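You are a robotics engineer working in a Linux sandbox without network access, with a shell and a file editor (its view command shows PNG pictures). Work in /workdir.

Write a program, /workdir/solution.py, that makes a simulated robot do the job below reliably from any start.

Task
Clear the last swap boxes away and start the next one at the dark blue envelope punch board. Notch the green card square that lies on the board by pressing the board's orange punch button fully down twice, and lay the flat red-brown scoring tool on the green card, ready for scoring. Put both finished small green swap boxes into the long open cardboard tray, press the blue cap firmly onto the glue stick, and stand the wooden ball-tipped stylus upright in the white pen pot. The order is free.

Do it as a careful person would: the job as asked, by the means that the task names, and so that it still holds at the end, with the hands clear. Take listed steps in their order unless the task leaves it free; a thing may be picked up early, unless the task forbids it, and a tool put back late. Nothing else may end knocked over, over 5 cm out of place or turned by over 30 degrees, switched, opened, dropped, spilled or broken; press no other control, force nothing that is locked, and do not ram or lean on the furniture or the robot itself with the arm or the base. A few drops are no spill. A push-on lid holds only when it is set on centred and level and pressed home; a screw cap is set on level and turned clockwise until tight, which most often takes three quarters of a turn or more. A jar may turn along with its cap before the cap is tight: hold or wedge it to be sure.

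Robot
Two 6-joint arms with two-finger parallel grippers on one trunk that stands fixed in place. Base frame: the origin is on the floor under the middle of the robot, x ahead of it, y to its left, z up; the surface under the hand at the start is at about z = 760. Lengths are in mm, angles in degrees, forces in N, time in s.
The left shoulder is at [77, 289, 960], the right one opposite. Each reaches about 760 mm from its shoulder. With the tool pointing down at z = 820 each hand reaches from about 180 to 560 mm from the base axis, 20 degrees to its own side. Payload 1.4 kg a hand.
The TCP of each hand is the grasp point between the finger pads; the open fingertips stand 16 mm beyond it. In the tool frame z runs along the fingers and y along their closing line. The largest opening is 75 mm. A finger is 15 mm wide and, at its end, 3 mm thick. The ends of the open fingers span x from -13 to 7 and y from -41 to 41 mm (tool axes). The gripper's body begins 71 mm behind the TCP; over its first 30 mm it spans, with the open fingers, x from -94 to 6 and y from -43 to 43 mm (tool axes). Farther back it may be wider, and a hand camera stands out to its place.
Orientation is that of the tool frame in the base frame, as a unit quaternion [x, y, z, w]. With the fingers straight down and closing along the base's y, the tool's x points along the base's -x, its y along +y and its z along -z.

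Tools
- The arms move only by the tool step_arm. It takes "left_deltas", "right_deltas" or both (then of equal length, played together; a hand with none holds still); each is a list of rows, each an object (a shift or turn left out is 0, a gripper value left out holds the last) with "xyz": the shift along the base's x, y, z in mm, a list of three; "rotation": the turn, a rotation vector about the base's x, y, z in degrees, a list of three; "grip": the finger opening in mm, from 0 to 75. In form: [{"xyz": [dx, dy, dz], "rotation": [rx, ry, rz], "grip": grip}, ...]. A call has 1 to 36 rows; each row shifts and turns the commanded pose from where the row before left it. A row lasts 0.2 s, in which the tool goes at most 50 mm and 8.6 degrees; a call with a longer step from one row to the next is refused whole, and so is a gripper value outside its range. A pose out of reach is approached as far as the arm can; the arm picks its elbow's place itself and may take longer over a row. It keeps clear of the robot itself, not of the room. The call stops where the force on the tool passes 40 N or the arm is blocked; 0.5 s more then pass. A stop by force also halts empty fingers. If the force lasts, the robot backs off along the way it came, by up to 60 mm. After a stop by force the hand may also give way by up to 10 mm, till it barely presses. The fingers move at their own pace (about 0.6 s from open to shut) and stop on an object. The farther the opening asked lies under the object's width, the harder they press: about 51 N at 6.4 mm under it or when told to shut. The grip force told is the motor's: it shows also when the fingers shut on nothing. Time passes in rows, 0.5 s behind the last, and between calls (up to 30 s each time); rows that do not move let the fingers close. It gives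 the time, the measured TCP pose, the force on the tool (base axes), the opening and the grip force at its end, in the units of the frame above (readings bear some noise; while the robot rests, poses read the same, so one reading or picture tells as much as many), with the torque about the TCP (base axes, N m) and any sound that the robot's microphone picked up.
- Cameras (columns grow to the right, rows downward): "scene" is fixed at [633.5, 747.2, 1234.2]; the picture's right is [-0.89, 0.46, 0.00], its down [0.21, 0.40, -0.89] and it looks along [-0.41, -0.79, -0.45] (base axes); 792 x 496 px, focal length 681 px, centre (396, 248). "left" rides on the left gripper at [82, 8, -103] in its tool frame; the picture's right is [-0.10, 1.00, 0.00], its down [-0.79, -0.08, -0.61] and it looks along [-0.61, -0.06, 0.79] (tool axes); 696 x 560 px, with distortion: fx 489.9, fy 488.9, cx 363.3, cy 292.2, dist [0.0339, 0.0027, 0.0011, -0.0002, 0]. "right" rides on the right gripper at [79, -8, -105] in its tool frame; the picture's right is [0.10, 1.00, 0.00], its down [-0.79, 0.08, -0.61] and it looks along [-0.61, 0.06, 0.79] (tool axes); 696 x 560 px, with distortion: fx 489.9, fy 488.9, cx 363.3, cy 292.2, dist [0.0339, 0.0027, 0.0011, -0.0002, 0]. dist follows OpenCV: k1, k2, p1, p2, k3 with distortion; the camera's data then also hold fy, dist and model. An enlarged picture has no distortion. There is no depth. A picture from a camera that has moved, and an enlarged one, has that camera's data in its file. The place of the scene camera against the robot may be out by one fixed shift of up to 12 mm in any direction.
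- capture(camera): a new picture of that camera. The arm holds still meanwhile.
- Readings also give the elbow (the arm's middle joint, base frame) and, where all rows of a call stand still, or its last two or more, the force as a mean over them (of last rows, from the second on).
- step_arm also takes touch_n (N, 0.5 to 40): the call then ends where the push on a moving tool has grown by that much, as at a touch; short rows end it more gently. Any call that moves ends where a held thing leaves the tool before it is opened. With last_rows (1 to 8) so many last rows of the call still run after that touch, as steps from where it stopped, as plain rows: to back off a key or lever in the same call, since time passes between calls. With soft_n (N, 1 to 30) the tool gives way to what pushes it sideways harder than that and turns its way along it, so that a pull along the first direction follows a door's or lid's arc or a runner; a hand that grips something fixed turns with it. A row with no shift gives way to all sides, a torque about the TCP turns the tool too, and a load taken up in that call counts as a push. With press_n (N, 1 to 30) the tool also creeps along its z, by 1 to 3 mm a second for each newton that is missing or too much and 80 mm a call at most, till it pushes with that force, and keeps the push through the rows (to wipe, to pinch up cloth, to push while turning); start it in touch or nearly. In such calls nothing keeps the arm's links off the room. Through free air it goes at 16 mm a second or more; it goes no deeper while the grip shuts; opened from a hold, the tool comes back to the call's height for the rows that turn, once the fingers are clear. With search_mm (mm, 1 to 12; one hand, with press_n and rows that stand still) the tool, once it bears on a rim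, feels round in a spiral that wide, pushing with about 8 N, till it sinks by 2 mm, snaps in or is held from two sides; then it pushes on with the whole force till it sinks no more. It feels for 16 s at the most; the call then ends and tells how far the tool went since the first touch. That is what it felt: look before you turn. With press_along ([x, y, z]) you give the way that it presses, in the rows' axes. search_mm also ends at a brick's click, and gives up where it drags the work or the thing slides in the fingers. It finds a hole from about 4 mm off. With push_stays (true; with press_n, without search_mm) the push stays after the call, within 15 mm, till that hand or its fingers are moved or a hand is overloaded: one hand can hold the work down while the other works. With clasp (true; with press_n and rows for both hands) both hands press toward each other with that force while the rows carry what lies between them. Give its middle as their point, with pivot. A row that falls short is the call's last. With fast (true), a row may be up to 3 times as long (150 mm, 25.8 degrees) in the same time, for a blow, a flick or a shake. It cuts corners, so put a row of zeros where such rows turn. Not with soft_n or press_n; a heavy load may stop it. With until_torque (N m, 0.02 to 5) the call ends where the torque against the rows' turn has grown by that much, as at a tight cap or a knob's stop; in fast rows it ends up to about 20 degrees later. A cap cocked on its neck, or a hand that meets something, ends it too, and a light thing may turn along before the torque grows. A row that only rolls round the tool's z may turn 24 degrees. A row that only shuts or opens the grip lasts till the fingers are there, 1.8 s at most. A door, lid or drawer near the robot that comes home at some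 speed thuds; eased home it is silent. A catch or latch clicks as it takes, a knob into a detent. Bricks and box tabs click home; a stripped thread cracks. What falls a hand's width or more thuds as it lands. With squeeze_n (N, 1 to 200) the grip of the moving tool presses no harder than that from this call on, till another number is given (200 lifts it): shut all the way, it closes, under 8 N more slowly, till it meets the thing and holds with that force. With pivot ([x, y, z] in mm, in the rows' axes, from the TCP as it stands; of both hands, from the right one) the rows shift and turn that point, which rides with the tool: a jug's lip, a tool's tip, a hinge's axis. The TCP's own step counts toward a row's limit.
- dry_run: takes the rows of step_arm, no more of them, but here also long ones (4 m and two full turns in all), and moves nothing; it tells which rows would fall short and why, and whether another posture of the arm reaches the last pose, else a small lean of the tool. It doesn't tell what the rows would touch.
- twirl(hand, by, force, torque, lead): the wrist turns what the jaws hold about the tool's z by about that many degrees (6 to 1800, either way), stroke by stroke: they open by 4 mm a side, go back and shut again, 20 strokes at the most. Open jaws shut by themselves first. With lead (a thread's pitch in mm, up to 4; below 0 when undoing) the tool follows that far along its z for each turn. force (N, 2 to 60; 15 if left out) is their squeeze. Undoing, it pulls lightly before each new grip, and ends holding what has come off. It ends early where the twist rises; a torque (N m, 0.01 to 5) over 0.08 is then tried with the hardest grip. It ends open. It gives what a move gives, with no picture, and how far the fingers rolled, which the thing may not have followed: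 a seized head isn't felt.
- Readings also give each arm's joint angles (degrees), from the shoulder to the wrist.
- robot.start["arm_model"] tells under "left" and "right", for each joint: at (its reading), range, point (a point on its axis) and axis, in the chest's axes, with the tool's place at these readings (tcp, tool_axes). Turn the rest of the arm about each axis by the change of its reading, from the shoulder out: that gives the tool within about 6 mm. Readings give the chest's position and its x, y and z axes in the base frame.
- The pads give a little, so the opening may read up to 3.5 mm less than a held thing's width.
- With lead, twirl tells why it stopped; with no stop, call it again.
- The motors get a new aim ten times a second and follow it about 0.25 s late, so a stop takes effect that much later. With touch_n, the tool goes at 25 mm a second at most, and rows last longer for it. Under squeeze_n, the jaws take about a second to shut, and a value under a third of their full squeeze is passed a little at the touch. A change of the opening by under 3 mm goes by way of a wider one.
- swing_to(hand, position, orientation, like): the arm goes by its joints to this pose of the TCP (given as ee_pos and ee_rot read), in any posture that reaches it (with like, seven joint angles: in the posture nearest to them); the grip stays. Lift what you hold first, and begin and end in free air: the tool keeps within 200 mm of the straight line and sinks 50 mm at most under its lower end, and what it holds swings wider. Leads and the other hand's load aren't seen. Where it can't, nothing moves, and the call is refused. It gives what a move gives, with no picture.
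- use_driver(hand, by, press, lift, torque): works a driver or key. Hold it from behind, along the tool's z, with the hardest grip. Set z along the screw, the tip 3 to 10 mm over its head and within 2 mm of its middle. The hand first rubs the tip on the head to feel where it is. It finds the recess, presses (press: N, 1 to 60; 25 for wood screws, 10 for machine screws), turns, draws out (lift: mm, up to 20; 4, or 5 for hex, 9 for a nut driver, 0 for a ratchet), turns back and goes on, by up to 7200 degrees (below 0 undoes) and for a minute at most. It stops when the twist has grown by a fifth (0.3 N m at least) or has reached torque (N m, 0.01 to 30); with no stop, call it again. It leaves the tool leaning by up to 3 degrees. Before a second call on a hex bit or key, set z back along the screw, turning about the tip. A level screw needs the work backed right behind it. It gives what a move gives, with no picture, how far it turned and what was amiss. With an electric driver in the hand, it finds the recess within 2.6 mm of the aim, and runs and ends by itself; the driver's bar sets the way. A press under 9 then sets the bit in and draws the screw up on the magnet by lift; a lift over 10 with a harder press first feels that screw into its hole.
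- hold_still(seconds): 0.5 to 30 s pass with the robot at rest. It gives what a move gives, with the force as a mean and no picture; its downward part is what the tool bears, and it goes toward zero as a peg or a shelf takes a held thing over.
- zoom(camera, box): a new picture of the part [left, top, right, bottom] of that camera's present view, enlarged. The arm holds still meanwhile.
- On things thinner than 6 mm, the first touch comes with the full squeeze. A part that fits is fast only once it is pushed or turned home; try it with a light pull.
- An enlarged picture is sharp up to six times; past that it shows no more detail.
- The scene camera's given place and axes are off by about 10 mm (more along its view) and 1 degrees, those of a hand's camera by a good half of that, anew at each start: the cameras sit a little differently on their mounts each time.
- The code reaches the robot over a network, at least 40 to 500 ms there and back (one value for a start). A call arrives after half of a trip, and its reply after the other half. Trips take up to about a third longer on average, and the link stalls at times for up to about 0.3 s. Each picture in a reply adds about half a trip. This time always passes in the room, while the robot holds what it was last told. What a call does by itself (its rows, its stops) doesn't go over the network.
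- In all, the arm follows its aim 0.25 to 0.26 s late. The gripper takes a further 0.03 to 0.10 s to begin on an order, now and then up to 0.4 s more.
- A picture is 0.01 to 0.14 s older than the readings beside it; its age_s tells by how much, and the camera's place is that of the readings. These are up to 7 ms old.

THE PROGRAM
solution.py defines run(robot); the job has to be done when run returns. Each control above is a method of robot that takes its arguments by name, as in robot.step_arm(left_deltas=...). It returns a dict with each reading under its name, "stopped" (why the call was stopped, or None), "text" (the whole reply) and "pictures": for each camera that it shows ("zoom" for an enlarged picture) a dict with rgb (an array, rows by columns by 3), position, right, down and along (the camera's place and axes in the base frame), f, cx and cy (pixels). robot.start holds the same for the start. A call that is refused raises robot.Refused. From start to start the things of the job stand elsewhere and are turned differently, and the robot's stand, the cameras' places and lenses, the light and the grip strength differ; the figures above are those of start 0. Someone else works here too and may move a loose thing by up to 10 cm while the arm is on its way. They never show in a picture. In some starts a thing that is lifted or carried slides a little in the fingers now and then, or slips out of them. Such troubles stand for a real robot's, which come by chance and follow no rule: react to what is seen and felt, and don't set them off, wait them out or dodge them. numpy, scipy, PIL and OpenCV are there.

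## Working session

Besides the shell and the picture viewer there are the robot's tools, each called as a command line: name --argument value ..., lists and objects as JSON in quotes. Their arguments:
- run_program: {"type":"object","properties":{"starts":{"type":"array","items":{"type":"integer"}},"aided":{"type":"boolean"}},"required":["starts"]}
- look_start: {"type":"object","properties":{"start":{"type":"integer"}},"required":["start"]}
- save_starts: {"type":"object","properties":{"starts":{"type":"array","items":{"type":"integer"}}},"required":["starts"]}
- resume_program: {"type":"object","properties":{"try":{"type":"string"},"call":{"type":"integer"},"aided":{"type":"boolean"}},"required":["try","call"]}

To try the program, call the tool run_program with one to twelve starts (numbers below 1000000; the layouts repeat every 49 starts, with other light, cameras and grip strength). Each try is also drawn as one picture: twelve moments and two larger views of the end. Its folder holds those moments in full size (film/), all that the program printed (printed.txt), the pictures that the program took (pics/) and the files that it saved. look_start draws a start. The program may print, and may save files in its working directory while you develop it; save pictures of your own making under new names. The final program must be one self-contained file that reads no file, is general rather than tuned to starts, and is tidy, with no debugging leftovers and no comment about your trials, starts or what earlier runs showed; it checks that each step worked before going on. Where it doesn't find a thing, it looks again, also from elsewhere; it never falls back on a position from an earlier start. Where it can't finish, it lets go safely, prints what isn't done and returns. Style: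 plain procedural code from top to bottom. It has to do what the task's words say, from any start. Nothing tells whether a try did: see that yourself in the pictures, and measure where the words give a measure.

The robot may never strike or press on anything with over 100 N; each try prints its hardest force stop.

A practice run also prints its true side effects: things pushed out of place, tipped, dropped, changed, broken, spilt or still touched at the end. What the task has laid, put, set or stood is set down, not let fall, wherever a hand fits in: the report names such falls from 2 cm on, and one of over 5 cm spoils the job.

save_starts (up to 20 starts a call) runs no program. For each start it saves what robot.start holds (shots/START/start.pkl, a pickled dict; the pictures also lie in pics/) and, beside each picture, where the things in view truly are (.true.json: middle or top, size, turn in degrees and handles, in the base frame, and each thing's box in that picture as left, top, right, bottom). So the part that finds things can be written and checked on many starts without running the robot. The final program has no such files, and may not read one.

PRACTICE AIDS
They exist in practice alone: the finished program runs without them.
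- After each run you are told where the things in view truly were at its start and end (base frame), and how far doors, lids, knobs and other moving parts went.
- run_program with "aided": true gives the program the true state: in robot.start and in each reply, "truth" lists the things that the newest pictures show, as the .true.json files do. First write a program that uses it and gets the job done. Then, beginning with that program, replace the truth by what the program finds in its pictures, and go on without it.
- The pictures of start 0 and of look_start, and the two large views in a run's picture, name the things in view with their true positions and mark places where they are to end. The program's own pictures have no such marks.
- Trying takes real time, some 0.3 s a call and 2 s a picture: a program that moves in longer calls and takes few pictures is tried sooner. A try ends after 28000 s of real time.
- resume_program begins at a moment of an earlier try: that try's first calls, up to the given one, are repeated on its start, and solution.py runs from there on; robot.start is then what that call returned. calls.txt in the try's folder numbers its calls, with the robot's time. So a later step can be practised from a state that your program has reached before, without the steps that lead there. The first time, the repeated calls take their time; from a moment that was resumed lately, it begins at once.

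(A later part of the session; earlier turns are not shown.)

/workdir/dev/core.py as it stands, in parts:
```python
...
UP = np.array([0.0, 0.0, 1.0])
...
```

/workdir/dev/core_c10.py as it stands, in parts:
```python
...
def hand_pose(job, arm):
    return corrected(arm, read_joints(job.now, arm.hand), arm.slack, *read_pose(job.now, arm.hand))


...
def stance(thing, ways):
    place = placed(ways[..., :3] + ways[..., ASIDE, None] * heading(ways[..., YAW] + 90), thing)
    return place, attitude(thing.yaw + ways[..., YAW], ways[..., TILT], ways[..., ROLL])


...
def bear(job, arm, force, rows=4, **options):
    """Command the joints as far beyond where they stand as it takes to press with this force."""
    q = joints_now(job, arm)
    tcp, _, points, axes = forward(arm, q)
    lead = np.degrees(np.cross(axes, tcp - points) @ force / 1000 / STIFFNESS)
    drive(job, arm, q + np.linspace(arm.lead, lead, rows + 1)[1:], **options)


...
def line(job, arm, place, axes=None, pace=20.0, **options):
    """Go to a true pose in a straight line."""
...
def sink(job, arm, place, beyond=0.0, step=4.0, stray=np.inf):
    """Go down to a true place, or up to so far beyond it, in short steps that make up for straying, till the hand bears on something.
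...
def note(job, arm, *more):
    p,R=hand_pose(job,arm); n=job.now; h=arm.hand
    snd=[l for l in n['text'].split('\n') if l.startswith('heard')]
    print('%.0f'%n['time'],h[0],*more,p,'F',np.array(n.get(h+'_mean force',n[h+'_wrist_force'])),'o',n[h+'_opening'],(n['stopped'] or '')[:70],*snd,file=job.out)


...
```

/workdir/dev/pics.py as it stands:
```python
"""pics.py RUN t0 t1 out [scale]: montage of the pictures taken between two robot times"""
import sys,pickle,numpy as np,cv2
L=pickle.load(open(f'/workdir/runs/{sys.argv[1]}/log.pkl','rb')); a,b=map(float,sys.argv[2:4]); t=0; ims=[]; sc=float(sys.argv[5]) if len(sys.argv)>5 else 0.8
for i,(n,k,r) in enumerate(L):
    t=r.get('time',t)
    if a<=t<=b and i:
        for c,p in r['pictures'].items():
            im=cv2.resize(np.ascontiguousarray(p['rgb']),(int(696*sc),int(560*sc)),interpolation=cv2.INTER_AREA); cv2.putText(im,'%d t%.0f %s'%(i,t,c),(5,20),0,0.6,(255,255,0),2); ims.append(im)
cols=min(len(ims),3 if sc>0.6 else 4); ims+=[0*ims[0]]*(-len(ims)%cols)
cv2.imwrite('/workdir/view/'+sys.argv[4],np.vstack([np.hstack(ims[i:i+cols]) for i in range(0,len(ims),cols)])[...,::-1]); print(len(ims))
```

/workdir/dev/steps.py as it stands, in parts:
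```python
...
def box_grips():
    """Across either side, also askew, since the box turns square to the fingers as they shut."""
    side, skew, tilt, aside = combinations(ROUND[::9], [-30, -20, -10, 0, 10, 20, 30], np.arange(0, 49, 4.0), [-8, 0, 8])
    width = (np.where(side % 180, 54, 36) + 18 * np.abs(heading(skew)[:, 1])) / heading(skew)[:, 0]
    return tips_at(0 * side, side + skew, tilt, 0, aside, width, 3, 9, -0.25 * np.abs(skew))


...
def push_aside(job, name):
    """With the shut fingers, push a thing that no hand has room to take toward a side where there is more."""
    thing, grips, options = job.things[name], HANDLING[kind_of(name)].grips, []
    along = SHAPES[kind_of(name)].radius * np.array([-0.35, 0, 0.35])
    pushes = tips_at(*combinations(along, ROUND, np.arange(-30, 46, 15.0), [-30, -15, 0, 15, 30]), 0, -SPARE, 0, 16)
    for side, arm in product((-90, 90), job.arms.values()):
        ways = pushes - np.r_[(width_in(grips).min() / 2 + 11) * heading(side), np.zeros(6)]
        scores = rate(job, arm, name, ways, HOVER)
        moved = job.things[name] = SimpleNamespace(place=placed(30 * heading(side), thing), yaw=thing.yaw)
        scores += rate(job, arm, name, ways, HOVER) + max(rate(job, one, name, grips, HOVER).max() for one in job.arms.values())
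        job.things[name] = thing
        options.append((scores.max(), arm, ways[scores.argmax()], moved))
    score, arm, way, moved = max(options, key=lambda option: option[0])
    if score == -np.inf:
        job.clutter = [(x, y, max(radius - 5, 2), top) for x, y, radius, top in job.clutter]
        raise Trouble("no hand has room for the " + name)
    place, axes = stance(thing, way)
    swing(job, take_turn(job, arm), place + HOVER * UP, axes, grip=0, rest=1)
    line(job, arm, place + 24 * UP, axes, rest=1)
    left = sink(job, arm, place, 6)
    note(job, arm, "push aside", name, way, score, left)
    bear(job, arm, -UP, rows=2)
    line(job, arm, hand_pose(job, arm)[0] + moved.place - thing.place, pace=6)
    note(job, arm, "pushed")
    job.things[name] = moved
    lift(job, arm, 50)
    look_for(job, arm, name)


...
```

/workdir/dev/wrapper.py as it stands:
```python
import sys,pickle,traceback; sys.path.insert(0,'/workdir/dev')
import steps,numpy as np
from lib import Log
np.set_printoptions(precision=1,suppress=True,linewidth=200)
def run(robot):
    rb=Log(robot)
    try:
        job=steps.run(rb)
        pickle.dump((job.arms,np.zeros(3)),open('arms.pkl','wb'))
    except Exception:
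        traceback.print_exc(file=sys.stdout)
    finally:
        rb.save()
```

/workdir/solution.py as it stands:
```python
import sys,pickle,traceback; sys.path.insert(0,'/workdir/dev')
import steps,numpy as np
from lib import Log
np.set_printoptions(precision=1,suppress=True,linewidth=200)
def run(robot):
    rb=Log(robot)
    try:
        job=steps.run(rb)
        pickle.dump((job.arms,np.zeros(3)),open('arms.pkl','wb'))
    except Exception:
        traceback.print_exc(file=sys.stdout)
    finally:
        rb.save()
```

```bash
cd /workdir; python - <<'E'
p='dev/steps.py'; s=open(p).read()
s=s.replace('''    left = sink(job, arm, place, 6)
    note(job, arm, "push aside", name, way, score, left)
    bear(job, arm, -UP, rows=2)
    line(job, arm, hand_pose(job, arm)[0] + moved.place - thing.place, pace=6)
''','''    sink(job, arm, place)
    note(job, arm, "push aside", name, way, score)
    line(job, arm, *stance(moved, way), pace=6)
''')
s=s.replace("aside, width, 3, 9, -0.25","aside, width, 5, 9, -0.25")
open(p,'w').write(s)
E
(ulimit -v 3400000; timeout 120 python dev/pics.py 060_start279 404 444 s279.png 0.6); grep -A12 "^4[0-9][0-9] . survey" runs/060_start279/out.txt | grep -E "survey|stylus" | cut -c1-100; awk '$1>=354 && $1<=406' runs/060_start279/out.txt | cut -c1-150;  awk '$1>=443 && $1<=500' runs/060_start279/out.txt | cut -c1-150
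```

```text
8
482 l survey 
      stylus [ 338. -286.  760.] 20 0.84 254 [362.9 388.1 990.1] F [ 0.9 -0.2  0.2] o 75.2 
495 r sighted stylus [ 337.5 -286.5  760. ] [-0.5 -0.5  0. ] 0 0.64 [ 389.8 -278.8  837.4] F [-3.9  
513 r at stylus -2.459099768509418 [ 369.6 -282.4  776.1] F [4.8 1.1 5.7] o 37.4 
354 r TROUBLE move_thing ['stylus'] stopped in row 8 (right hand): the held thing left the tool; the commanded pose is now the measured one [ 420.4 -1
393 l survey 
406 r sighted stylus [ 435.5 -263.   760. ] [ 1.5 -1.5  0. ] 0 0.85 [ 418.  -267.   834.4] F [ 0.   0.2 -0.6] o 24.1 
443 r sighted stylus [ 336. -287.  760.] [-99.5 -24.    0. ] 0 0.87 [ 396.3 -219.2 1002.9] F [ 0.8 -0.7 -0.7] o 75.1 
482 l survey 
495 r sighted stylus [ 337.5 -286.5  760. ] [-0.5 -0.5  0. ] 0 0.64 [ 389.8 -278.8  837.4] F [-3.9  0.1  0.8] o 39.1 
```

View /workdir/view/s279.png

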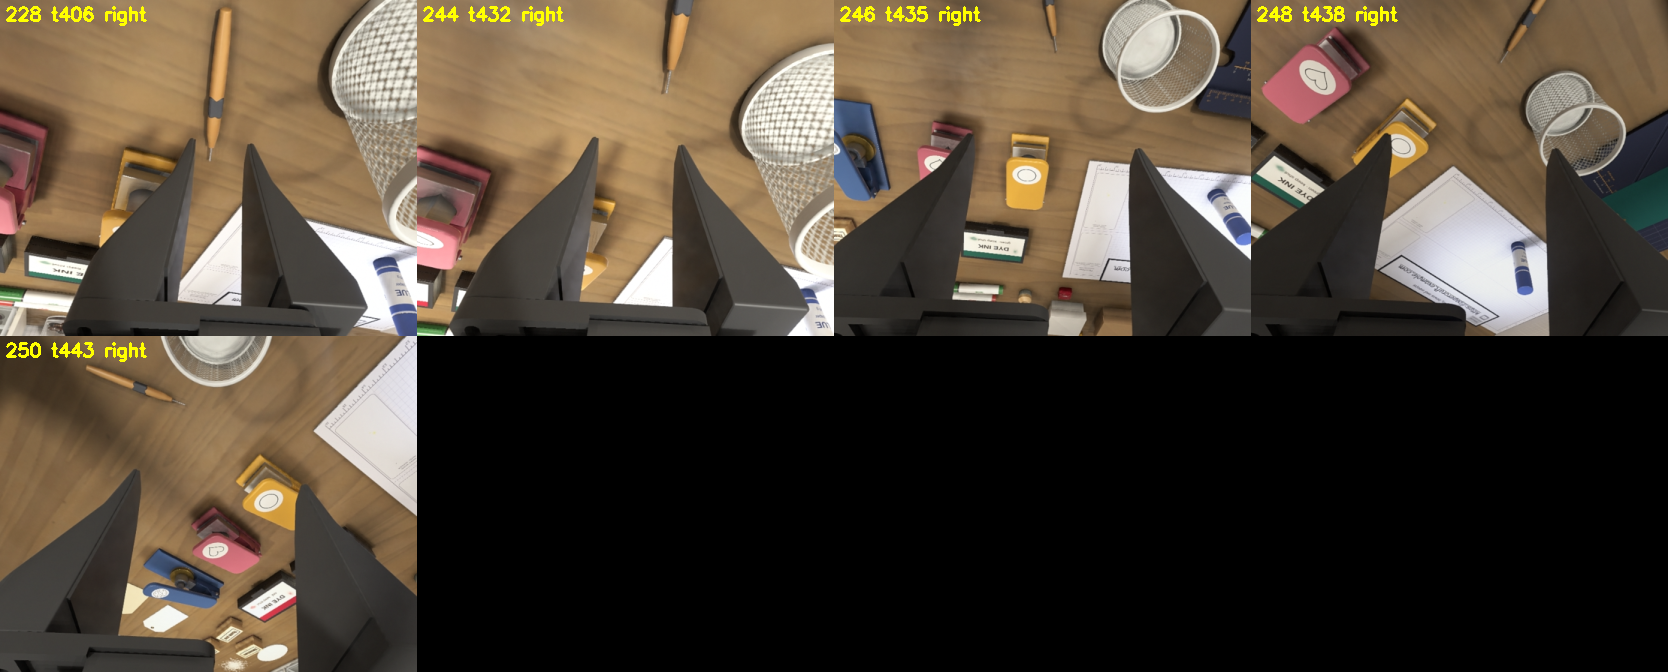

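```bash
cd /workdir; cp dev/wrapper.py solution.py; rm -f runs/056_*/log.pkl
```

```text
(no output)
```

run_program --starts '[230,328,294,298,304,307,309,313,319,330]'

```text
start 230: the program ran to its end; ended at 623 s after 312 calls; force stops 1, the hardest at 40 N; side effects: none; picture: runs/061_start230/film.png
truly, at the start (base frame, mm): orange punch button middle [399.0, 50.0, 787.0], slid to -0.0 (shut 0.0, open 8.0); swap box middle [549.0, 215.0, 773.0], turned -90.0 degrees; cardboard tray top [296.0, 332.0, 764.0], turned -174.0 degrees; swap box middle [549.0, 125.0, 773.0], turned -90.0 degrees; glue stick middle [549.0, 15.0, 804.0], turned -90.0 degrees; scoring tool middle [213.0, -185.0, 763.0], turned -96.0 degrees; card square middle [335.0, 50.0, 768.0]; ball stylus middle [444.0, -280.0, 764.0], turned 44.0 degrees; pen pot top [362.0, -179.0, 764.0], turned -97.0 degrees; pen pot middle [362.0, -179.0, 809.0], turned -97.0 degrees; envelope punch board middle [341.0, 49.0, 771.0], turned -90.0 degrees; cardboard tray middle [296.0, 332.0, 774.0], turned -174.0 degrees; glue stick cap middle [550.0, -70.0, 778.0], turned -90.0 degrees; circle punch lever middle [547.0, -276.0, 802.0], turned to -0.0 degrees (shut 0.0, open 7.0); circle punch middle [553.0, -275.0, 775.0], turned -86.0 degrees; card square middle [554.0, 386.0, 763.0]
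truly, at the end (base frame, mm): orange punch button middle [400.0, 50.0, 787.0], slid to -0.0 (shut 0.0, open 8.0); swap box middle [335.0, 338.0, 773.0], turned -174.0 degrees; cardboard tray top [296.0, 332.0, 764.0], turned -174.0 degrees; swap box middle [247.0, 328.0, 773.0], turned -174.0 degrees; glue stick middle [549.0, 14.0, 804.0], turned -90.0 degrees; scoring tool middle [331.0, 47.0, 771.0], turned -92.0 degrees; card square middle [335.0, 50.0, 768.0]; ball stylus middle [378.0, -200.0, 817.0], turned -61.0 degrees; pen pot top [363.0, -181.0, 764.0], turned -98.0 degrees; pen pot middle [363.0, -181.0, 809.0], turned -98.0 degrees; cardboard tray middle [296.0, 332.0, 774.0], turned -174.0 degrees; envelope punch board middle [341.0, 49.0, 771.0], turned -90.0 degrees; circle punch lever middle [547.0, -276.0, 802.0], turned to -0.0 degrees (shut 0.0, open 7.0); circle punch middle [553.0, -275.0, 775.0], turned -86.0 degrees; heart punch lever middle [554.0, -385.0, 803.0], turned to -0.0 degrees (shut 0.0, open 7.0); glue stick cap middle [549.0, 14.0, 838.0], turned -71.0 degrees
truly, parts that move: orange punch button slides from 0 (shut) to 8 (open) mm: -0 at the start, -0 to 8 on the way, -0 at the end; circle punch lever turns from 0 (shut) to 7 (open) degrees: -0 at the start, -0 to -0 on the way, -0 at the end; heart punch lever turns from 0 (shut) to 7 (open) degrees: -0 at the start, -0 to -0 on the way, -0 at the end; flower embosser lever turns from 0 (shut) to 7 (open) degrees: -0 at the start, -0 to -0 on the way, -0 at the end; kitchen scale tare button slides from 0 (shut) to 2 (open) mm: -0 at the start, -0 to -0 on the way, -0 at the end; green ink pad lid turns from 0 (shut) to 180 (open) degrees: -0 at the start, -0 to -0 on the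 way, -0 at the end
cal [333.   50.9  -0.2 104.3] 0.54 [0.7 0.9 1.2] [9, 9]
cal [333.1  50.9  -0.2 104.3] 0.55 [0.7 0.9 1.2] [9, 9]

start 328: the program ran to its end; ended at 696 s after 375 calls; force stops 0; side effects: none; picture: runs/061_start328/film.png
truly, at the start (base frame, mm): orange punch button middle [399.0, 50.0, 787.0], slid to -0.0 (shut 0.0, open 8.0); swap box middle [549.0, 215.0, 773.0], turned -90.0 degrees; cardboard tray top [296.0, 332.0, 764.0], turned -174.0 degrees; swap box middle [549.0, 125.0, 773.0], turned -90.0 degrees; glue stick middle [549.0, 15.0, 804.0], turned -90.0 degrees; scoring tool middle [213.0, -185.0, 763.0], turned -96.0 degrees; card square middle [335.0, 50.0, 768.0]; ball stylus middle [444.0, -280.0, 764.0], turned 44.0 degrees; pen pot top [362.0, -179.0, 764.0], turned -97.0 degrees; pen pot middle [362.0, -179.0, 809.0], turned -97.0 degrees; envelope punch board middle [341.0, 49.0, 771.0], turned -90.0 degrees; cardboard tray middle [296.0, 332.0, 774.0], turned -174.0 degrees; glue stick cap middle [550.0, -70.0, 778.0], turned -90.0 degrees; circle punch lever middle [547.0, -276.0, 802.0], turned to -0.0 degrees (shut 0.0, open 7.0); circle punch middle [553.0, -275.0, 775.0], turned -86.0 degrees; card square middle [554.0, 386.0, 763.0]
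truly, at the end (base frame, mm): orange punch button middle [400.0, 50.0, 787.0], slid to -0.0 (shut 0.0, open 8.0); swap box middle [338.0, 337.0, 773.0], turned -174.0 degrees; cardboard tray top [296.0, 332.0, 764.0], turned -174.0 degrees; swap box middle [251.0, 328.0, 773.0], turned -34.0 degrees; glue stick middle [549.0, 15.0, 804.0], turned -89.0 degrees; scoring tool middle [329.0, 50.0, 771.0], turned -101.0 degrees; card square middle [335.0, 50.0, 768.0]; ball stylus middle [376.0, -196.0, 817.0], turned 118.0 degrees; pen pot top [365.0, -176.0, 764.0], turned -98.0 degrees; pen pot middle [365.0, -176.0, 809.0], turned -98.0 degrees; cardboard tray middle [296.0, 332.0, 774.0], turned -174.0 degrees; envelope punch board middle [341.0, 49.0, 771.0], turned -90.0 degrees; circle punch lever middle [547.0, -276.0, 802.0], turned to -0.0 degrees (shut 0.0, open 7.0); circle punch middle [553.0, -275.0, 775.0], turned -86.0 degrees; heart punch lever middle [554.0, -385.0, 803.0], turned to -0.0 degrees (shut 0.0, open 7.0); glue stick cap middle [549.0, 15.0, 838.0], turned -71.0 degrees
truly, parts that move: orange punch button slides from 0 (shut) to 8 (open) mm: -0 at the start, -0 to 8 on the way, -0 at the end; circle punch lever turns from 0 (shut) to 7 (open) degrees: -0 at the start, -0 to -0 on the way, -0 at the end; flower embosser lever turns from 0 (shut) to 7 (open) degrees: -0 at the start, -0 to -0 on the way, -0 at the end; heart punch lever turns from 0 (shut) to 7 (open) degrees: -0 at the start, -0 to -0 on the way, -0 at the end; kitchen scale tare button slides from 0 (shut) to 2 (open) mm: -0 at the start, -0 to -0 on the way, -0 at the end
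cal [333.5  50.9  -0.2 104.3] 0.64 [0.8 0.8 1.1] [9, 9]
cal [333.6  50.8  -0.2 104.3] 0.64 [0.8 0.8 1.2] [9, 9]
move thing: the arm fell short of its aim
move thing: stopped in row 10 (right hand): the held thing left the tool; the commanded pose is now the measured one

start 294: the program ran to its end; ended at 518 s after 314 calls; force stops 1, the hardest at 40 N; side effects: none; picture: runs/061_start294/film.png
truly, at the start (base frame, mm): orange punch button middle [399.0, 0.0, 787.0], slid to -0.0 (shut 0.0, open 8.0); swap box middle [549.0, 165.0, 773.0], turned -90.0 degrees; cardboard tray top [340.0, 325.0, 764.0], turned 2.0 degrees; swap box middle [549.0, 75.0, 773.0], turned -90.0 degrees; glue stick middle [549.0, -35.0, 804.0], turned -90.0 degrees; scoring tool middle [320.0, -229.0, 763.0], turned 64.0 degrees; card square middle [335.0, 0.0, 768.0]; ball stylus middle [353.0, -328.0, 764.0], turned 165.0 degrees; pen pot top [440.0, -195.0, 764.0], turned -90.0 degrees; pen pot middle [440.0, -195.0, 809.0], turned -90.0 degrees; envelope punch board middle [341.0, -1.0, 771.0], turned -90.0 degrees; glue stick cap middle [550.0, -120.0, 778.0], turned -90.0 degrees; circle punch lever middle [547.0, -326.0, 802.0], turned to -0.0 degrees (shut 0.0, open 7.0); cardboard tray middle [340.0, 325.0, 774.0], turned 2.0 degrees; circle punch middle [553.0, -325.0, 775.0], turned -86.0 degrees; grid paper pad middle [649.0, -15.0, 762.0], turned -86.0 degrees
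truly, at the end (base frame, mm): orange punch button middle [400.0, 0.0, 787.0], slid to -0.0 (shut 0.0, open 8.0); swap box middle [385.0, 327.0, 773.0], turned -89.0 degrees; cardboard tray top [340.0, 325.0, 764.0], turned 2.0 degrees; swap box middle [296.0, 323.0, 773.0], turned -49.0 degrees; glue stick middle [549.0, -35.0, 804.0], turned -90.0 degrees; scoring tool middle [329.0, -2.0, 771.0], turned 59.0 degrees; card square middle [335.0, 0.0, 768.0]; ball stylus middle [463.0, -184.0, 817.0], turned -144.0 degrees; pen pot top [441.0, -194.0, 764.0], turned -89.0 degrees; pen pot middle [441.0, -194.0, 809.0], turned -89.0 degrees; cardboard tray middle [340.0, 325.0, 774.0], turned 2.0 degrees; circle punch lever middle [547.0, -326.0, 802.0], turned to -0.0 degrees (shut 0.0, open 7.0); envelope punch board middle [341.0, -1.0, 771.0], turned -90.0 degrees; circle punch middle [553.0, -325.0, 775.0], turned -86.0 degrees; glue stick cap middle [549.0, -35.0, 838.0], turned -50.0 degrees; card square middle [554.0, 336.0, 763.0]
truly, parts that move: orange punch button slides from 0 (shut) to 8 (open) mm: -0 at the start, -0 to 8 on the way, -0 at the end; circle punch lever turns from 0 (shut) to 7 (open) degrees: -0 at the start, -0 to -0 on the way, -0 at the end; heart punch lever turns from 0 (shut) to 7 (open) degrees: -0 at the start, -0 to -0 on the way, -0 at the end; flower embosser lever turns from 0 (shut) to 7 (open) degrees: -0 at the start, -0 to -0 on the way, -0 at the end; kitchen scale tare button slides from 0 (shut) to 2 (open) mm: -0 at the start, -0 to -0 on the way, -0 at the end; green ink pad lid turns from 0 (shut) to 180 (open) degrees: -0 at the start, -0 to -0 on the way, -0 at the end
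cal [333.8   1.5  -0.2 104.4] 0.58 [0.8 0.8 1. ] [9, 9]
cal [333.8   1.5  -0.2 104.4] 0.6 [0.8 0.8 1. ] [9, 9]

start 298: the program ran to its end; ended at 654 s after 360 calls; force stops 0; side effects: none; picture: runs/061_start298/film.png
truly, at the start (base frame, mm): orange punch button middle [449.0, 100.0, 787.0], slid to -0.0 (shut 0.0, open 8.0); swap box middle [599.0, 265.0, 773.0], turned -90.0 degrees; cardboard tray top [348.0, 472.0, 764.0], turned 6.0 degrees; swap box middle [599.0, 175.0, 773.0], turned -90.0 degrees; glue stick middle [599.0, 65.0, 804.0], turned -90.0 degrees; scoring tool middle [371.0, -116.0, 763.0], turned -80.0 degrees; card square middle [385.0, 100.0, 768.0]; ball stylus middle [455.0, -231.0, 764.0], turned -143.0 degrees; pen pot top [490.0, -116.0, 764.0], turned -97.0 degrees; pen pot middle [490.0, -116.0, 809.0], turned -97.0 degrees; envelope punch board middle [391.0, 99.0, 771.0], turned -90.0 degrees; cardboard tray middle [348.0, 472.0, 774.0], turned 6.0 degrees; glue stick cap middle [600.0, -20.0, 778.0], turned -90.0 degrees; circle punch lever middle [597.0, -226.0, 802.0], turned to -0.0 degrees (shut 0.0, open 7.0); circle punch middle [603.0, -225.0, 775.0], turned -86.0 degrees
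truly, at the end (base frame, mm): orange punch button middle [450.0, 100.0, 787.0], slid to -0.0 (shut 0.0, open 8.0); swap box middle [396.0, 477.0, 773.0], turned -64.0 degrees; cardboard tray top [349.0, 472.0, 764.0], turned 6.0 degrees; swap box middle [306.0, 465.0, 773.0], turned -44.0 degrees; glue stick middle [600.0, 65.0, 804.0], turned -90.0 degrees; scoring tool middle [379.0, 98.0, 771.0], turned -116.0 degrees; card square middle [385.0, 100.0, 768.0]; ball stylus middle [508.0, -107.0, 816.0], turned 20.0 degrees; pen pot top [490.0, -116.0, 764.0], turned -97.0 degrees; envelope punch board middle [391.0, 99.0, 771.0], turned -90.0 degrees; pen pot middle [490.0, -116.0, 809.0], turned -97.0 degrees; cardboard tray middle [349.0, 472.0, 774.0], turned 6.0 degrees; circle punch lever middle [597.0, -226.0, 802.0], turned to -0.0 degrees (shut 0.0, open 7.0); heart punch lever middle [604.0, -335.0, 803.0], turned to -0.0 degrees (shut 0.0, open 7.0); glue stick cap middle [600.0, 65.0, 838.0], turned -91.0 degrees; circle punch middle [603.0, -225.0, 775.0], turned -86.0 degrees
truly, parts that move: orange punch button slides from 0 (shut) to 8 (open) mm: -0 at the start, -0 to 8 on the way, -0 at the end; circle punch lever turns from 0 (shut) to 7 (open) degrees: -0 at the start, -0 to -0 on the way, -0 at the end; heart punch lever turns from 0 (shut) to 7 (open) degrees: -0 at the start, -0 to -0 on the way, -0 at the end; green ink pad lid turns from 0 (shut) to 180 (open) degrees: -0 at the start, -0 to -0 on the way, -0 at the end; flower embosser lever turns from 0 (shut) to 7 (open) degrees: -0 at the start, -0 to -0 on the way, -0 at the end; kitchen scale tare button slides from 0 (shut) to 2 (open) mm: -0 at the start, -0 to -0 on the way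, -0 at the end
cal [386.5  99.7   0.2 104.5] 0.56 [1.1 1.3 1.5] [9, 9]
cal [386.4  99.7   0.2 104.5] 0.55 [1.1 1.3 1.5] [9, 9]
move thing: stopped in row 13 (right hand): the held thing left the tool; the commanded pose is now the measured one

start 304: the program ran to its end; ended at 471 s after 291 calls; force stops 0; side effects: none; picture: runs/061_start304/film.png
truly, at the start (base frame, mm): orange punch button middle [399.0, 50.0, 787.0], slid to -0.0 (shut 0.0, open 8.0); swap box middle [549.0, 215.0, 773.0], turned -90.0 degrees; cardboard tray top [310.0, 357.0, 764.0], turned -21.0 degrees; swap box middle [549.0, 125.0, 773.0], turned -90.0 degrees; glue stick middle [549.0, 15.0, 804.0], turned -90.0 degrees; scoring tool middle [263.0, -245.0, 763.0], turned -81.0 degrees; card square middle [335.0, 50.0, 768.0]; ball stylus middle [316.0, -237.0, 764.0], turned 89.0 degrees; pen pot top [440.0, -145.0, 764.0], turned -90.0 degrees; pen pot middle [440.0, -145.0, 809.0], turned -90.0 degrees; envelope punch board middle [341.0, 49.0, 771.0], turned -90.0 degrees; circle punch lever middle [547.0, -276.0, 802.0], turned to -0.0 degrees (shut 0.0, open 7.0); glue stick cap middle [550.0, -70.0, 778.0], turned -90.0 degrees; cardboard tray middle [310.0, 357.0, 774.0], turned -21.0 degrees; circle punch middle [553.0, -275.0, 775.0], turned -86.0 degrees; heart punch lever middle [554.0, -385.0, 803.0], turned to -0.0 degrees (shut 0.0, open 7.0)
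truly, at the end (base frame, mm): orange punch button middle [400.0, 50.0, 787.0], slid to -0.0 (shut 0.0, open 8.0); swap box middle [352.0, 339.0, 773.0], turned -83.0 degrees; cardboard tray top [310.0, 357.0, 764.0], turned -21.0 degrees; swap box middle [268.0, 372.0, 773.0], turned -162.0 degrees; glue stick middle [549.0, 15.0, 804.0], turned -90.0 degrees; scoring tool middle [330.0, 49.0, 771.0], turned -111.0 degrees; card square middle [335.0, 50.0, 768.0]; ball stylus middle [464.0, -134.0, 816.0], turned -154.0 degrees; pen pot top [444.0, -144.0, 764.0], turned -90.0 degrees; pen pot middle [444.0, -144.0, 809.0], turned -90.0 degrees; cardboard tray middle [310.0, 357.0, 774.0], turned -21.0 degrees; envelope punch board middle [341.0, 49.0, 771.0], turned -90.0 degrees; circle punch lever middle [547.0, -276.0, 802.0], turned to -0.0 degrees (shut 0.0, open 7.0); circle punch middle [553.0, -275.0, 775.0], turned -86.0 degrees; heart punch lever middle [554.0, -385.0, 803.0], turned to -0.0 degrees (shut 0.0, open 7.0); glue stick cap middle [549.0, 15.0, 838.0], turned -89.0 degrees
truly, parts that move: orange punch button slides from 0 (shut) to 8 (open) mm: -0 at the start, -0 to 8 on the way, -0 at the end; circle punch lever turns from 0 (shut) to 7 (open) degrees: -0 at the start, -0 to -0 on the way, -0 at the end; heart punch lever turns from 0 (shut) to 7 (open) degrees: -0 at the start, -0 to -0 on the way, -0 at the end; flower embosser lever turns from 0 (shut) to 7 (open) degrees: -0 at the start, -0 to -0 on the way, -0 at the end; kitchen scale tare button slides from 0 (shut) to 2 (open) mm: -0 at the start, -0 to -0 on the way, -0 at the end
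cal [335.8  51.4   0.1 104.4] 0.62 [0.9 1.  1. ] [9, 9]
cal [335.8  51.4   0.1 104.4] 0.63 [0.9 1.  1. ] [9, 9]
move thing: the fingers missed the first box

start 307: the program ran to its end; ended at 442 s after 287 calls; force stops 0; side effects: none; picture: runs/061_start307/film.png
truly, at the start (base frame, mm): orange punch button middle [399.0, 50.0, 787.0], slid to -0.0 (shut 0.0, open 8.0); swap box middle [549.0, 215.0, 773.0], turned -90.0 degrees; cardboard tray top [323.0, 321.0, 764.0], turned -135.0 degrees; swap box middle [549.0, 125.0, 773.0], turned -90.0 degrees; glue stick middle [549.0, 15.0, 804.0], turned -90.0 degrees; scoring tool middle [280.0, -180.0, 763.0], turned -129.0 degrees; card square middle [335.0, 50.0, 768.0]; ball stylus middle [317.0, -267.0, 764.0], turned 21.0 degrees; pen pot top [391.0, -156.0, 764.0], turned -158.0 degrees; pen pot middle [391.0, -156.0, 809.0], turned -158.0 degrees; envelope punch board middle [341.0, 49.0, 771.0], turned -90.0 degrees; glue stick cap middle [550.0, -70.0, 778.0], turned -90.0 degrees; cardboard tray middle [323.0, 321.0, 774.0], turned -135.0 degrees; circle punch lever middle [547.0, -276.0, 802.0], turned to -0.0 degrees (shut 0.0, open 7.0); circle punch middle [554.0, -275.0, 775.0], turned -86.0 degrees; heart punch lever middle [554.0, -384.0, 803.0], turned to -0.0 degrees (shut 0.0, open 7.0)
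truly, at the end (base frame, mm): orange punch button middle [400.0, 50.0, 787.0], slid to -0.0 (shut 0.0, open 8.0); swap box middle [354.0, 354.0, 773.0], turned -75.0 degrees; cardboard tray top [323.0, 321.0, 764.0], turned -135.0 degrees; swap box middle [292.0, 289.0, 773.0], turned -45.0 degrees; glue stick middle [549.0, 15.0, 804.0], turned -90.0 degrees; scoring tool middle [330.0, 51.0, 771.0], turned -62.0 degrees; card square middle [335.0, 50.0, 768.0]; ball stylus middle [416.0, -145.0, 817.0], turned 15.0 degrees; pen pot top [393.0, -155.0, 764.0], turned -158.0 degrees; pen pot middle [393.0, -155.0, 809.0], turned -158.0 degrees; cardboard tray middle [323.0, 321.0, 774.0], turned -135.0 degrees; envelope punch board middle [341.0, 49.0, 771.0], turned -90.0 degrees; circle punch lever middle [547.0, -276.0, 802.0], turned to -0.0 degrees (shut 0.0, open 7.0); circle punch middle [554.0, -275.0, 775.0], turned -86.0 degrees; heart punch lever middle [554.0, -384.0, 803.0], turned to -0.0 degrees (shut 0.0, open 7.0); glue stick cap middle [549.0, 15.0, 838.0], turned -86.0 degrees
truly, parts that move: orange punch button slides from 0 (shut) to 8 (open) mm: -0 at the start, -0 to 8 on the way, -0 at the end; circle punch lever turns from 0 (shut) to 7 (open) degrees: -0 at the start, -0 to -0 on the way, -0 at the end; heart punch lever turns from 0 (shut) to 7 (open) degrees: -0 at the start, -0 to -0 on the way, -0 at the end; flower embosser lever turns from 0 (shut) to 7 (open) degrees: -0 at the start, -0 to -0 on the way, -0 at the end; kitchen scale tare button slides from 0 (shut) to 2 (open) mm: -0 at the start, -0 to -0 on the way, -0 at the end
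cal [335.2  51.3   0.  104.2] 0.52 [0.6 0.9 1.2] [9, 9]
cal [335.2  51.3   0.  104.2] 0.54 [0.7 0.9 1.2] [9, 9]

start 309: the program ran to its end; ended at 476 s after 305 calls; force stops 0; side effects: none; picture: runs/061_start309/film.png
truly, at the start (base frame, mm): orange punch button middle [449.0, 50.0, 787.0], slid to -0.0 (shut 0.0, open 8.0); swap box middle [599.0, 215.0, 773.0], turned -90.0 degrees; cardboard tray top [397.0, 434.0, 764.0], turned 147.0 degrees; swap box middle [599.0, 125.0, 773.0], turned -90.0 degrees; glue stick middle [599.0, 15.0, 804.0], turned -90.0 degrees; scoring tool middle [360.0, -186.0, 763.0], turned 58.0 degrees; card square middle [385.0, 50.0, 768.0]; ball stylus middle [458.0, -300.0, 764.0], turned 13.0 degrees; pen pot top [490.0, -145.0, 764.0], turned -90.0 degrees; envelope punch board middle [391.0, 49.0, 771.0], turned -90.0 degrees; pen pot middle [490.0, -145.0, 809.0], turned -90.0 degrees; cardboard tray middle [397.0, 434.0, 774.0], turned 147.0 degrees; card square middle [604.0, 386.0, 763.0]; glue stick cap middle [600.0, -70.0, 778.0], turned -90.0 degrees; grid paper pad middle [699.0, 35.0, 762.0], turned -86.0 degrees; craft mat middle [681.0, 365.0, 761.0], turned -86.0 degrees
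truly, at the end (base frame, mm): orange punch button middle [450.0, 50.0, 787.0], slid to -0.0 (shut 0.0, open 8.0); swap box middle [435.0, 411.0, 773.0], turned -73.0 degrees; cardboard tray top [398.0, 434.0, 764.0], turned 147.0 degrees; swap box middle [360.0, 458.0, 773.0], turned -93.0 degrees; glue stick middle [600.0, 15.0, 804.0], turned -90.0 degrees; scoring tool middle [381.0, 51.0, 771.0], turned 58.0 degrees; card square middle [385.0, 50.0, 768.0]; ball stylus middle [509.0, -159.0, 817.0], turned 159.0 degrees; pen pot top [490.0, -145.0, 764.0], turned -90.0 degrees; pen pot middle [490.0, -145.0, 809.0], turned -90.0 degrees; envelope punch board middle [391.0, 49.0, 771.0], turned -90.0 degrees; cardboard tray middle [398.0, 434.0, 774.0], turned 147.0 degrees; circle punch lever middle [597.0, -276.0, 802.0], turned to -0.0 degrees (shut 0.0, open 7.0); circle punch middle [603.0, -275.0, 775.0], turned -86.0 degrees; heart punch lever middle [604.0, -385.0, 803.0], turned to -0.0 degrees (shut 0.0, open 7.0); glue stick cap middle [600.0, 15.0, 838.0], turned -50.0 degrees
truly, parts that move: orange punch button slides from 0 (shut) to 8 (open) mm: -0 at the start, -0 to 8 on the way, -0 at the end; circle punch lever turns from 0 (shut) to 7 (open) degrees: -0 at the start, -0 to -0 on the way, -0 at the end; heart punch lever turns from 0 (shut) to 7 (open) degrees: -0 at the start, -0 to -0 on the way, -0 at the end; flower embosser lever turns from 0 (shut) to 7 (open) degrees: -0 at the start, -0 to -0 on the way, -0 at the end; kitchen scale tare button slides from 0 (shut) to 2 (open) mm: -0 at the start, -0 to -0 on the way, -0 at the end
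cal [386.7  51.7   0.1 104.4] 0.65 [0.9 0.9 1.1] [9, 9]
cal [386.8  51.7   0.1 104.4] 0.66 [0.9 1.  1.1] [9, 9]

start 313: the program ran to its end; ended at 497 s after 283 calls; force stops 0; side effects: none; picture: runs/061_start313/film.png
truly, at the start (base frame, mm): orange punch button middle [399.0, 100.0, 787.0], slid to -0.0 (shut 0.0, open 8.0); swap box middle [549.0, 265.0, 773.0], turned -90.0 degrees; cardboard tray top [358.0, 394.0, 764.0], turned -73.0 degrees; swap box middle [549.0, 175.0, 773.0], turned -90.0 degrees; glue stick middle [549.0, 65.0, 804.0], turned -90.0 degrees; scoring tool middle [259.0, -142.0, 763.0], turned 157.0 degrees; card square middle [335.0, 100.0, 768.0]; ball stylus middle [425.0, -290.0, 764.0], turned -65.0 degrees; pen pot top [440.0, -95.0, 764.0], turned -90.0 degrees; pen pot middle [440.0, -95.0, 809.0], turned -90.0 degrees; envelope punch board middle [341.0, 99.0, 771.0], turned -90.0 degrees; cardboard tray middle [358.0, 394.0, 774.0], turned -73.0 degrees; glue stick cap middle [550.0, -20.0, 778.0], turned -90.0 degrees; circle punch lever middle [547.0, -226.0, 802.0], turned to -0.0 degrees (shut 0.0, open 7.0); circle punch middle [553.0, -225.0, 775.0], turned -86.0 degrees; heart punch lever middle [554.0, -335.0, 803.0], turned to -0.0 degrees (shut 0.0, open 7.0)
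truly, at the end (base frame, mm): orange punch button middle [400.0, 100.0, 787.0], slid to -0.0 (shut 0.0, open 8.0); swap box middle [342.0, 436.0, 773.0], turned 27.0 degrees; cardboard tray top [358.0, 394.0, 764.0], turned -73.0 degrees; swap box middle [370.0, 350.0, 773.0], turned -153.0 degrees; glue stick middle [549.0, 65.0, 804.0], turned -90.0 degrees; scoring tool middle [329.0, 100.0, 771.0], turned 119.0 degrees; card square middle [335.0, 100.0, 768.0]; ball stylus middle [460.0, -84.0, 815.0], turned -144.0 degrees; pen pot top [443.0, -93.0, 764.0], turned -90.0 degrees; envelope punch board middle [341.0, 99.0, 771.0], turned -90.0 degrees; pen pot middle [443.0, -93.0, 809.0], turned -90.0 degrees; cardboard tray middle [358.0, 394.0, 774.0], turned -73.0 degrees; circle punch lever middle [547.0, -226.0, 802.0], turned to -0.0 degrees (shut 0.0, open 7.0); heart punch lever middle [554.0, -335.0, 803.0], turned to -0.0 degrees (shut 0.0, open 7.0); glue stick cap middle [549.0, 65.0, 838.0], turned -90.0 degrees; circle punch middle [553.0, -225.0, 775.0], turned -86.0 degrees
truly, parts that move: orange punch button slides from 0 (shut) to 8 (open) mm: -0 at the start, -0 to 8 on the way, -0 at the end; circle punch lever turns from 0 (shut) to 7 (open) degrees: -0 at the start, -0 to -0 on the way, -0 at the end; heart punch lever turns from 0 (shut) to 7 (open) degrees: -0 at the start, -0 to -0 on the way, -0 at the end; flower embosser lever turns from 0 (shut) to 7 (open) degrees: -0 at the start, -0 to -0 on the way, -0 at the end; kitchen scale tare button slides from 0 (shut) to 2 (open) mm: -0 at the start, -0 to -0 on the way, -0 at the end
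cal [335.  100.2  -0.1 104.6] 0.53 [0.8 1.  1.3] [9, 9]
cal [335.1 100.2  -0.1 104.6] 0.53 [0.8 1.  1.3] [9, 9]
move thing: the arm fell short of its aim

start 319: the program ran to its end; ended at 478 s after 272 calls; force stops 1, the hardest at 40 N; side effects: none; picture: runs/061_start319/film.png
truly, at the start (base frame, mm): orange punch button middle [449.0, 50.0, 787.0], slid to -0.0 (shut 0.0, open 8.0); swap box middle [599.0, 215.0, 773.0], turned -90.0 degrees; cardboard tray top [333.0, 333.0, 764.0], turned -124.0 degrees; swap box middle [599.0, 125.0, 773.0], turned -90.0 degrees; glue stick middle [599.0, 15.0, 804.0], turned -90.0 degrees; scoring tool middle [305.0, -142.0, 763.0], turned -178.0 degrees; card square middle [385.0, 50.0, 768.0]; ball stylus middle [355.0, -308.0, 764.0], turned 128.0 degrees; pen pot top [490.0, -145.0, 764.0], turned -90.0 degrees; pen pot middle [490.0, -145.0, 809.0], turned -90.0 degrees; envelope punch board middle [391.0, 49.0, 771.0], turned -90.0 degrees; cardboard tray middle [333.0, 333.0, 774.0], turned -124.0 degrees; glue stick cap middle [600.0, -70.0, 778.0], turned -90.0 degrees; circle punch lever middle [597.0, -276.0, 802.0], turned to -0.0 degrees (shut 0.0, open 7.0); circle punch middle [604.0, -275.0, 775.0], turned -86.0 degrees; heart punch lever middle [604.0, -384.0, 803.0], turned to -0.0 degrees (shut 0.0, open 7.0)
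truly, at the end (base frame, mm): orange punch button middle [450.0, 50.0, 787.0], slid to -0.0 (shut 0.0, open 8.0); swap box middle [359.0, 370.0, 773.0], turned -74.0 degrees; cardboard tray top [334.0, 333.0, 764.0], turned -124.0 degrees; swap box middle [308.0, 297.0, 773.0], turned -45.0 degrees; glue stick middle [600.0, 15.0, 804.0], turned -90.0 degrees; scoring tool middle [381.0, 51.0, 771.0], turned -61.0 degrees; card square middle [385.0, 50.0, 768.0]; ball stylus middle [511.0, -136.0, 816.0], turned -173.0 degrees; pen pot top [491.0, -144.0, 764.0], turned -89.0 degrees; cardboard tray middle [334.0, 333.0, 774.0], turned -124.0 degrees; pen pot middle [491.0, -144.0, 809.0], turned -89.0 degrees; envelope punch board middle [391.0, 49.0, 771.0], turned -90.0 degrees; circle punch lever middle [597.0, -276.0, 802.0], turned to -0.0 degrees (shut 0.0, open 7.0); circle punch middle [604.0, -275.0, 775.0], turned -86.0 degrees; heart punch lever middle [604.0, -384.0, 803.0], turned to -0.0 degrees (shut 0.0, open 7.0); glue stick cap middle [600.0, 15.0, 838.0], turned -49.0 degrees
truly, parts that move: orange punch button slides from 0 (shut) to 8 (open) mm: -0 at the start, -0 to 8 on the way, -0 at the end; circle punch lever turns from 0 (shut) to 7 (open) degrees: -0 at the start, -0 to -0 on the way, -0 at the end; heart punch lever turns from 0 (shut) to 7 (open) degrees: -0 at the start, -0 to -0 on the way, -0 at the end; kitchen scale tare button slides from 0 (shut) to 2 (open) mm: -0 at the start, -0 to -0 on the way, -0 at the end; flower embosser lever turns from 0 (shut) to 7 (open) degrees: -0 at the start, -0 to -0 on the way, -0 at the end
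cal [384.5  50.8   0.  104.4] 0.55 [0.7 0.8 0.9] [9, 8]
cal [384.1  50.6  -0.  104.4] 0.58 [0.7 0.8 1. ] [9, 9]

start 330: the program ran to its end; ended at 522 s after 325 calls; force stops 1, the hardest at 40 N; side effects: none; picture: runs/061_start330/film.png
truly, at the start (base frame, mm): orange punch button middle [399.0, 0.0, 787.0], slid to -0.0 (shut 0.0, open 8.0); swap box middle [549.0, 165.0, 773.0], turned -90.0 degrees; cardboard tray top [298.0, 281.0, 764.0], turned 138.0 degrees; swap box middle [549.0, 75.0, 773.0], turned -90.0 degrees; glue stick middle [549.0, -35.0, 804.0], turned -90.0 degrees; scoring tool middle [277.0, -253.0, 763.0], turned 127.0 degrees; card square middle [335.0, 0.0, 768.0]; ball stylus middle [444.0, -418.0, 764.0], turned 133.0 degrees; pen pot top [440.0, -195.0, 764.0], turned -90.0 degrees; envelope punch board middle [341.0, -1.0, 771.0], turned -90.0 degrees; cardboard tray middle [298.0, 281.0, 774.0], turned 138.0 degrees; pen pot middle [440.0, -195.0, 809.0], turned -90.0 degrees; glue stick cap middle [550.0, -120.0, 778.0], turned -90.0 degrees; circle punch lever middle [547.0, -326.0, 802.0], turned to -0.0 degrees (shut 0.0, open 7.0); card square middle [554.0, 336.0, 763.0]; circle punch middle [553.0, -325.0, 775.0], turned -86.0 degrees
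truly, at the end (base frame, mm): orange punch button middle [399.0, 0.0, 787.0], slid to -0.0 (shut 0.0, open 8.0); swap box middle [331.0, 251.0, 773.0], turned -121.0 degrees; cardboard tray top [299.0, 281.0, 764.0], turned 138.0 degrees; swap box middle [263.0, 309.0, 773.0], turned -151.0 degrees; glue stick middle [549.0, -36.0, 804.0], turned -90.0 degrees; scoring tool middle [330.0, -2.0, 771.0], turned -87.0 degrees; card square middle [335.0, 0.0, 768.0]; ball stylus middle [451.0, -219.0, 817.0], turned 119.0 degrees; pen pot top [440.0, -198.0, 764.0], turned -92.0 degrees; cardboard tray middle [299.0, 281.0, 774.0], turned 138.0 degrees; pen pot middle [440.0, -198.0, 809.0], turned -92.0 degrees; circle punch lever middle [547.0, -326.0, 802.0], turned to -0.0 degrees (shut 0.0, open 7.0); envelope punch board middle [341.0, -1.0, 771.0], turned -90.0 degrees; glue stick cap middle [549.0, -36.0, 838.0], turned -58.0 degrees; circle punch middle [553.0, -325.0, 775.0], turned -86.0 degrees; card square middle [554.0, 336.0, 763.0]
truly, parts that move: orange punch button slides from 0 (shut) to 8 (open) mm: -0 at the start, -0 to 8 on the way, -0 at the end; circle punch lever turns from 0 (shut) to 7 (open) degrees: -0 at the start, -0 to -0 on the way, -0 at the end; heart punch lever turns from 0 (shut) to 7 (open) degrees: -0 at the start, -0 to -0 on the way, -0 at the end; flower embosser lever turns from 0 (shut) to 7 (open) degrees: -0 at the start, -0 to -0 on the way, -0 at the end; kitchen scale tare button slides from 0 (shut) to 2 (open) mm: -0 at the start, -0 to -0 on the way, -0 at the end
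cal [333.3  -2.5  -0.3 104.5] 0.56 [0.9 0.9 1.1] [9, 9]
cal [333.5  -2.6  -0.3 104.5] 0.57 [0.8 0.9 1.1] [9, 9]
move thing: the fingers missed the first box
```

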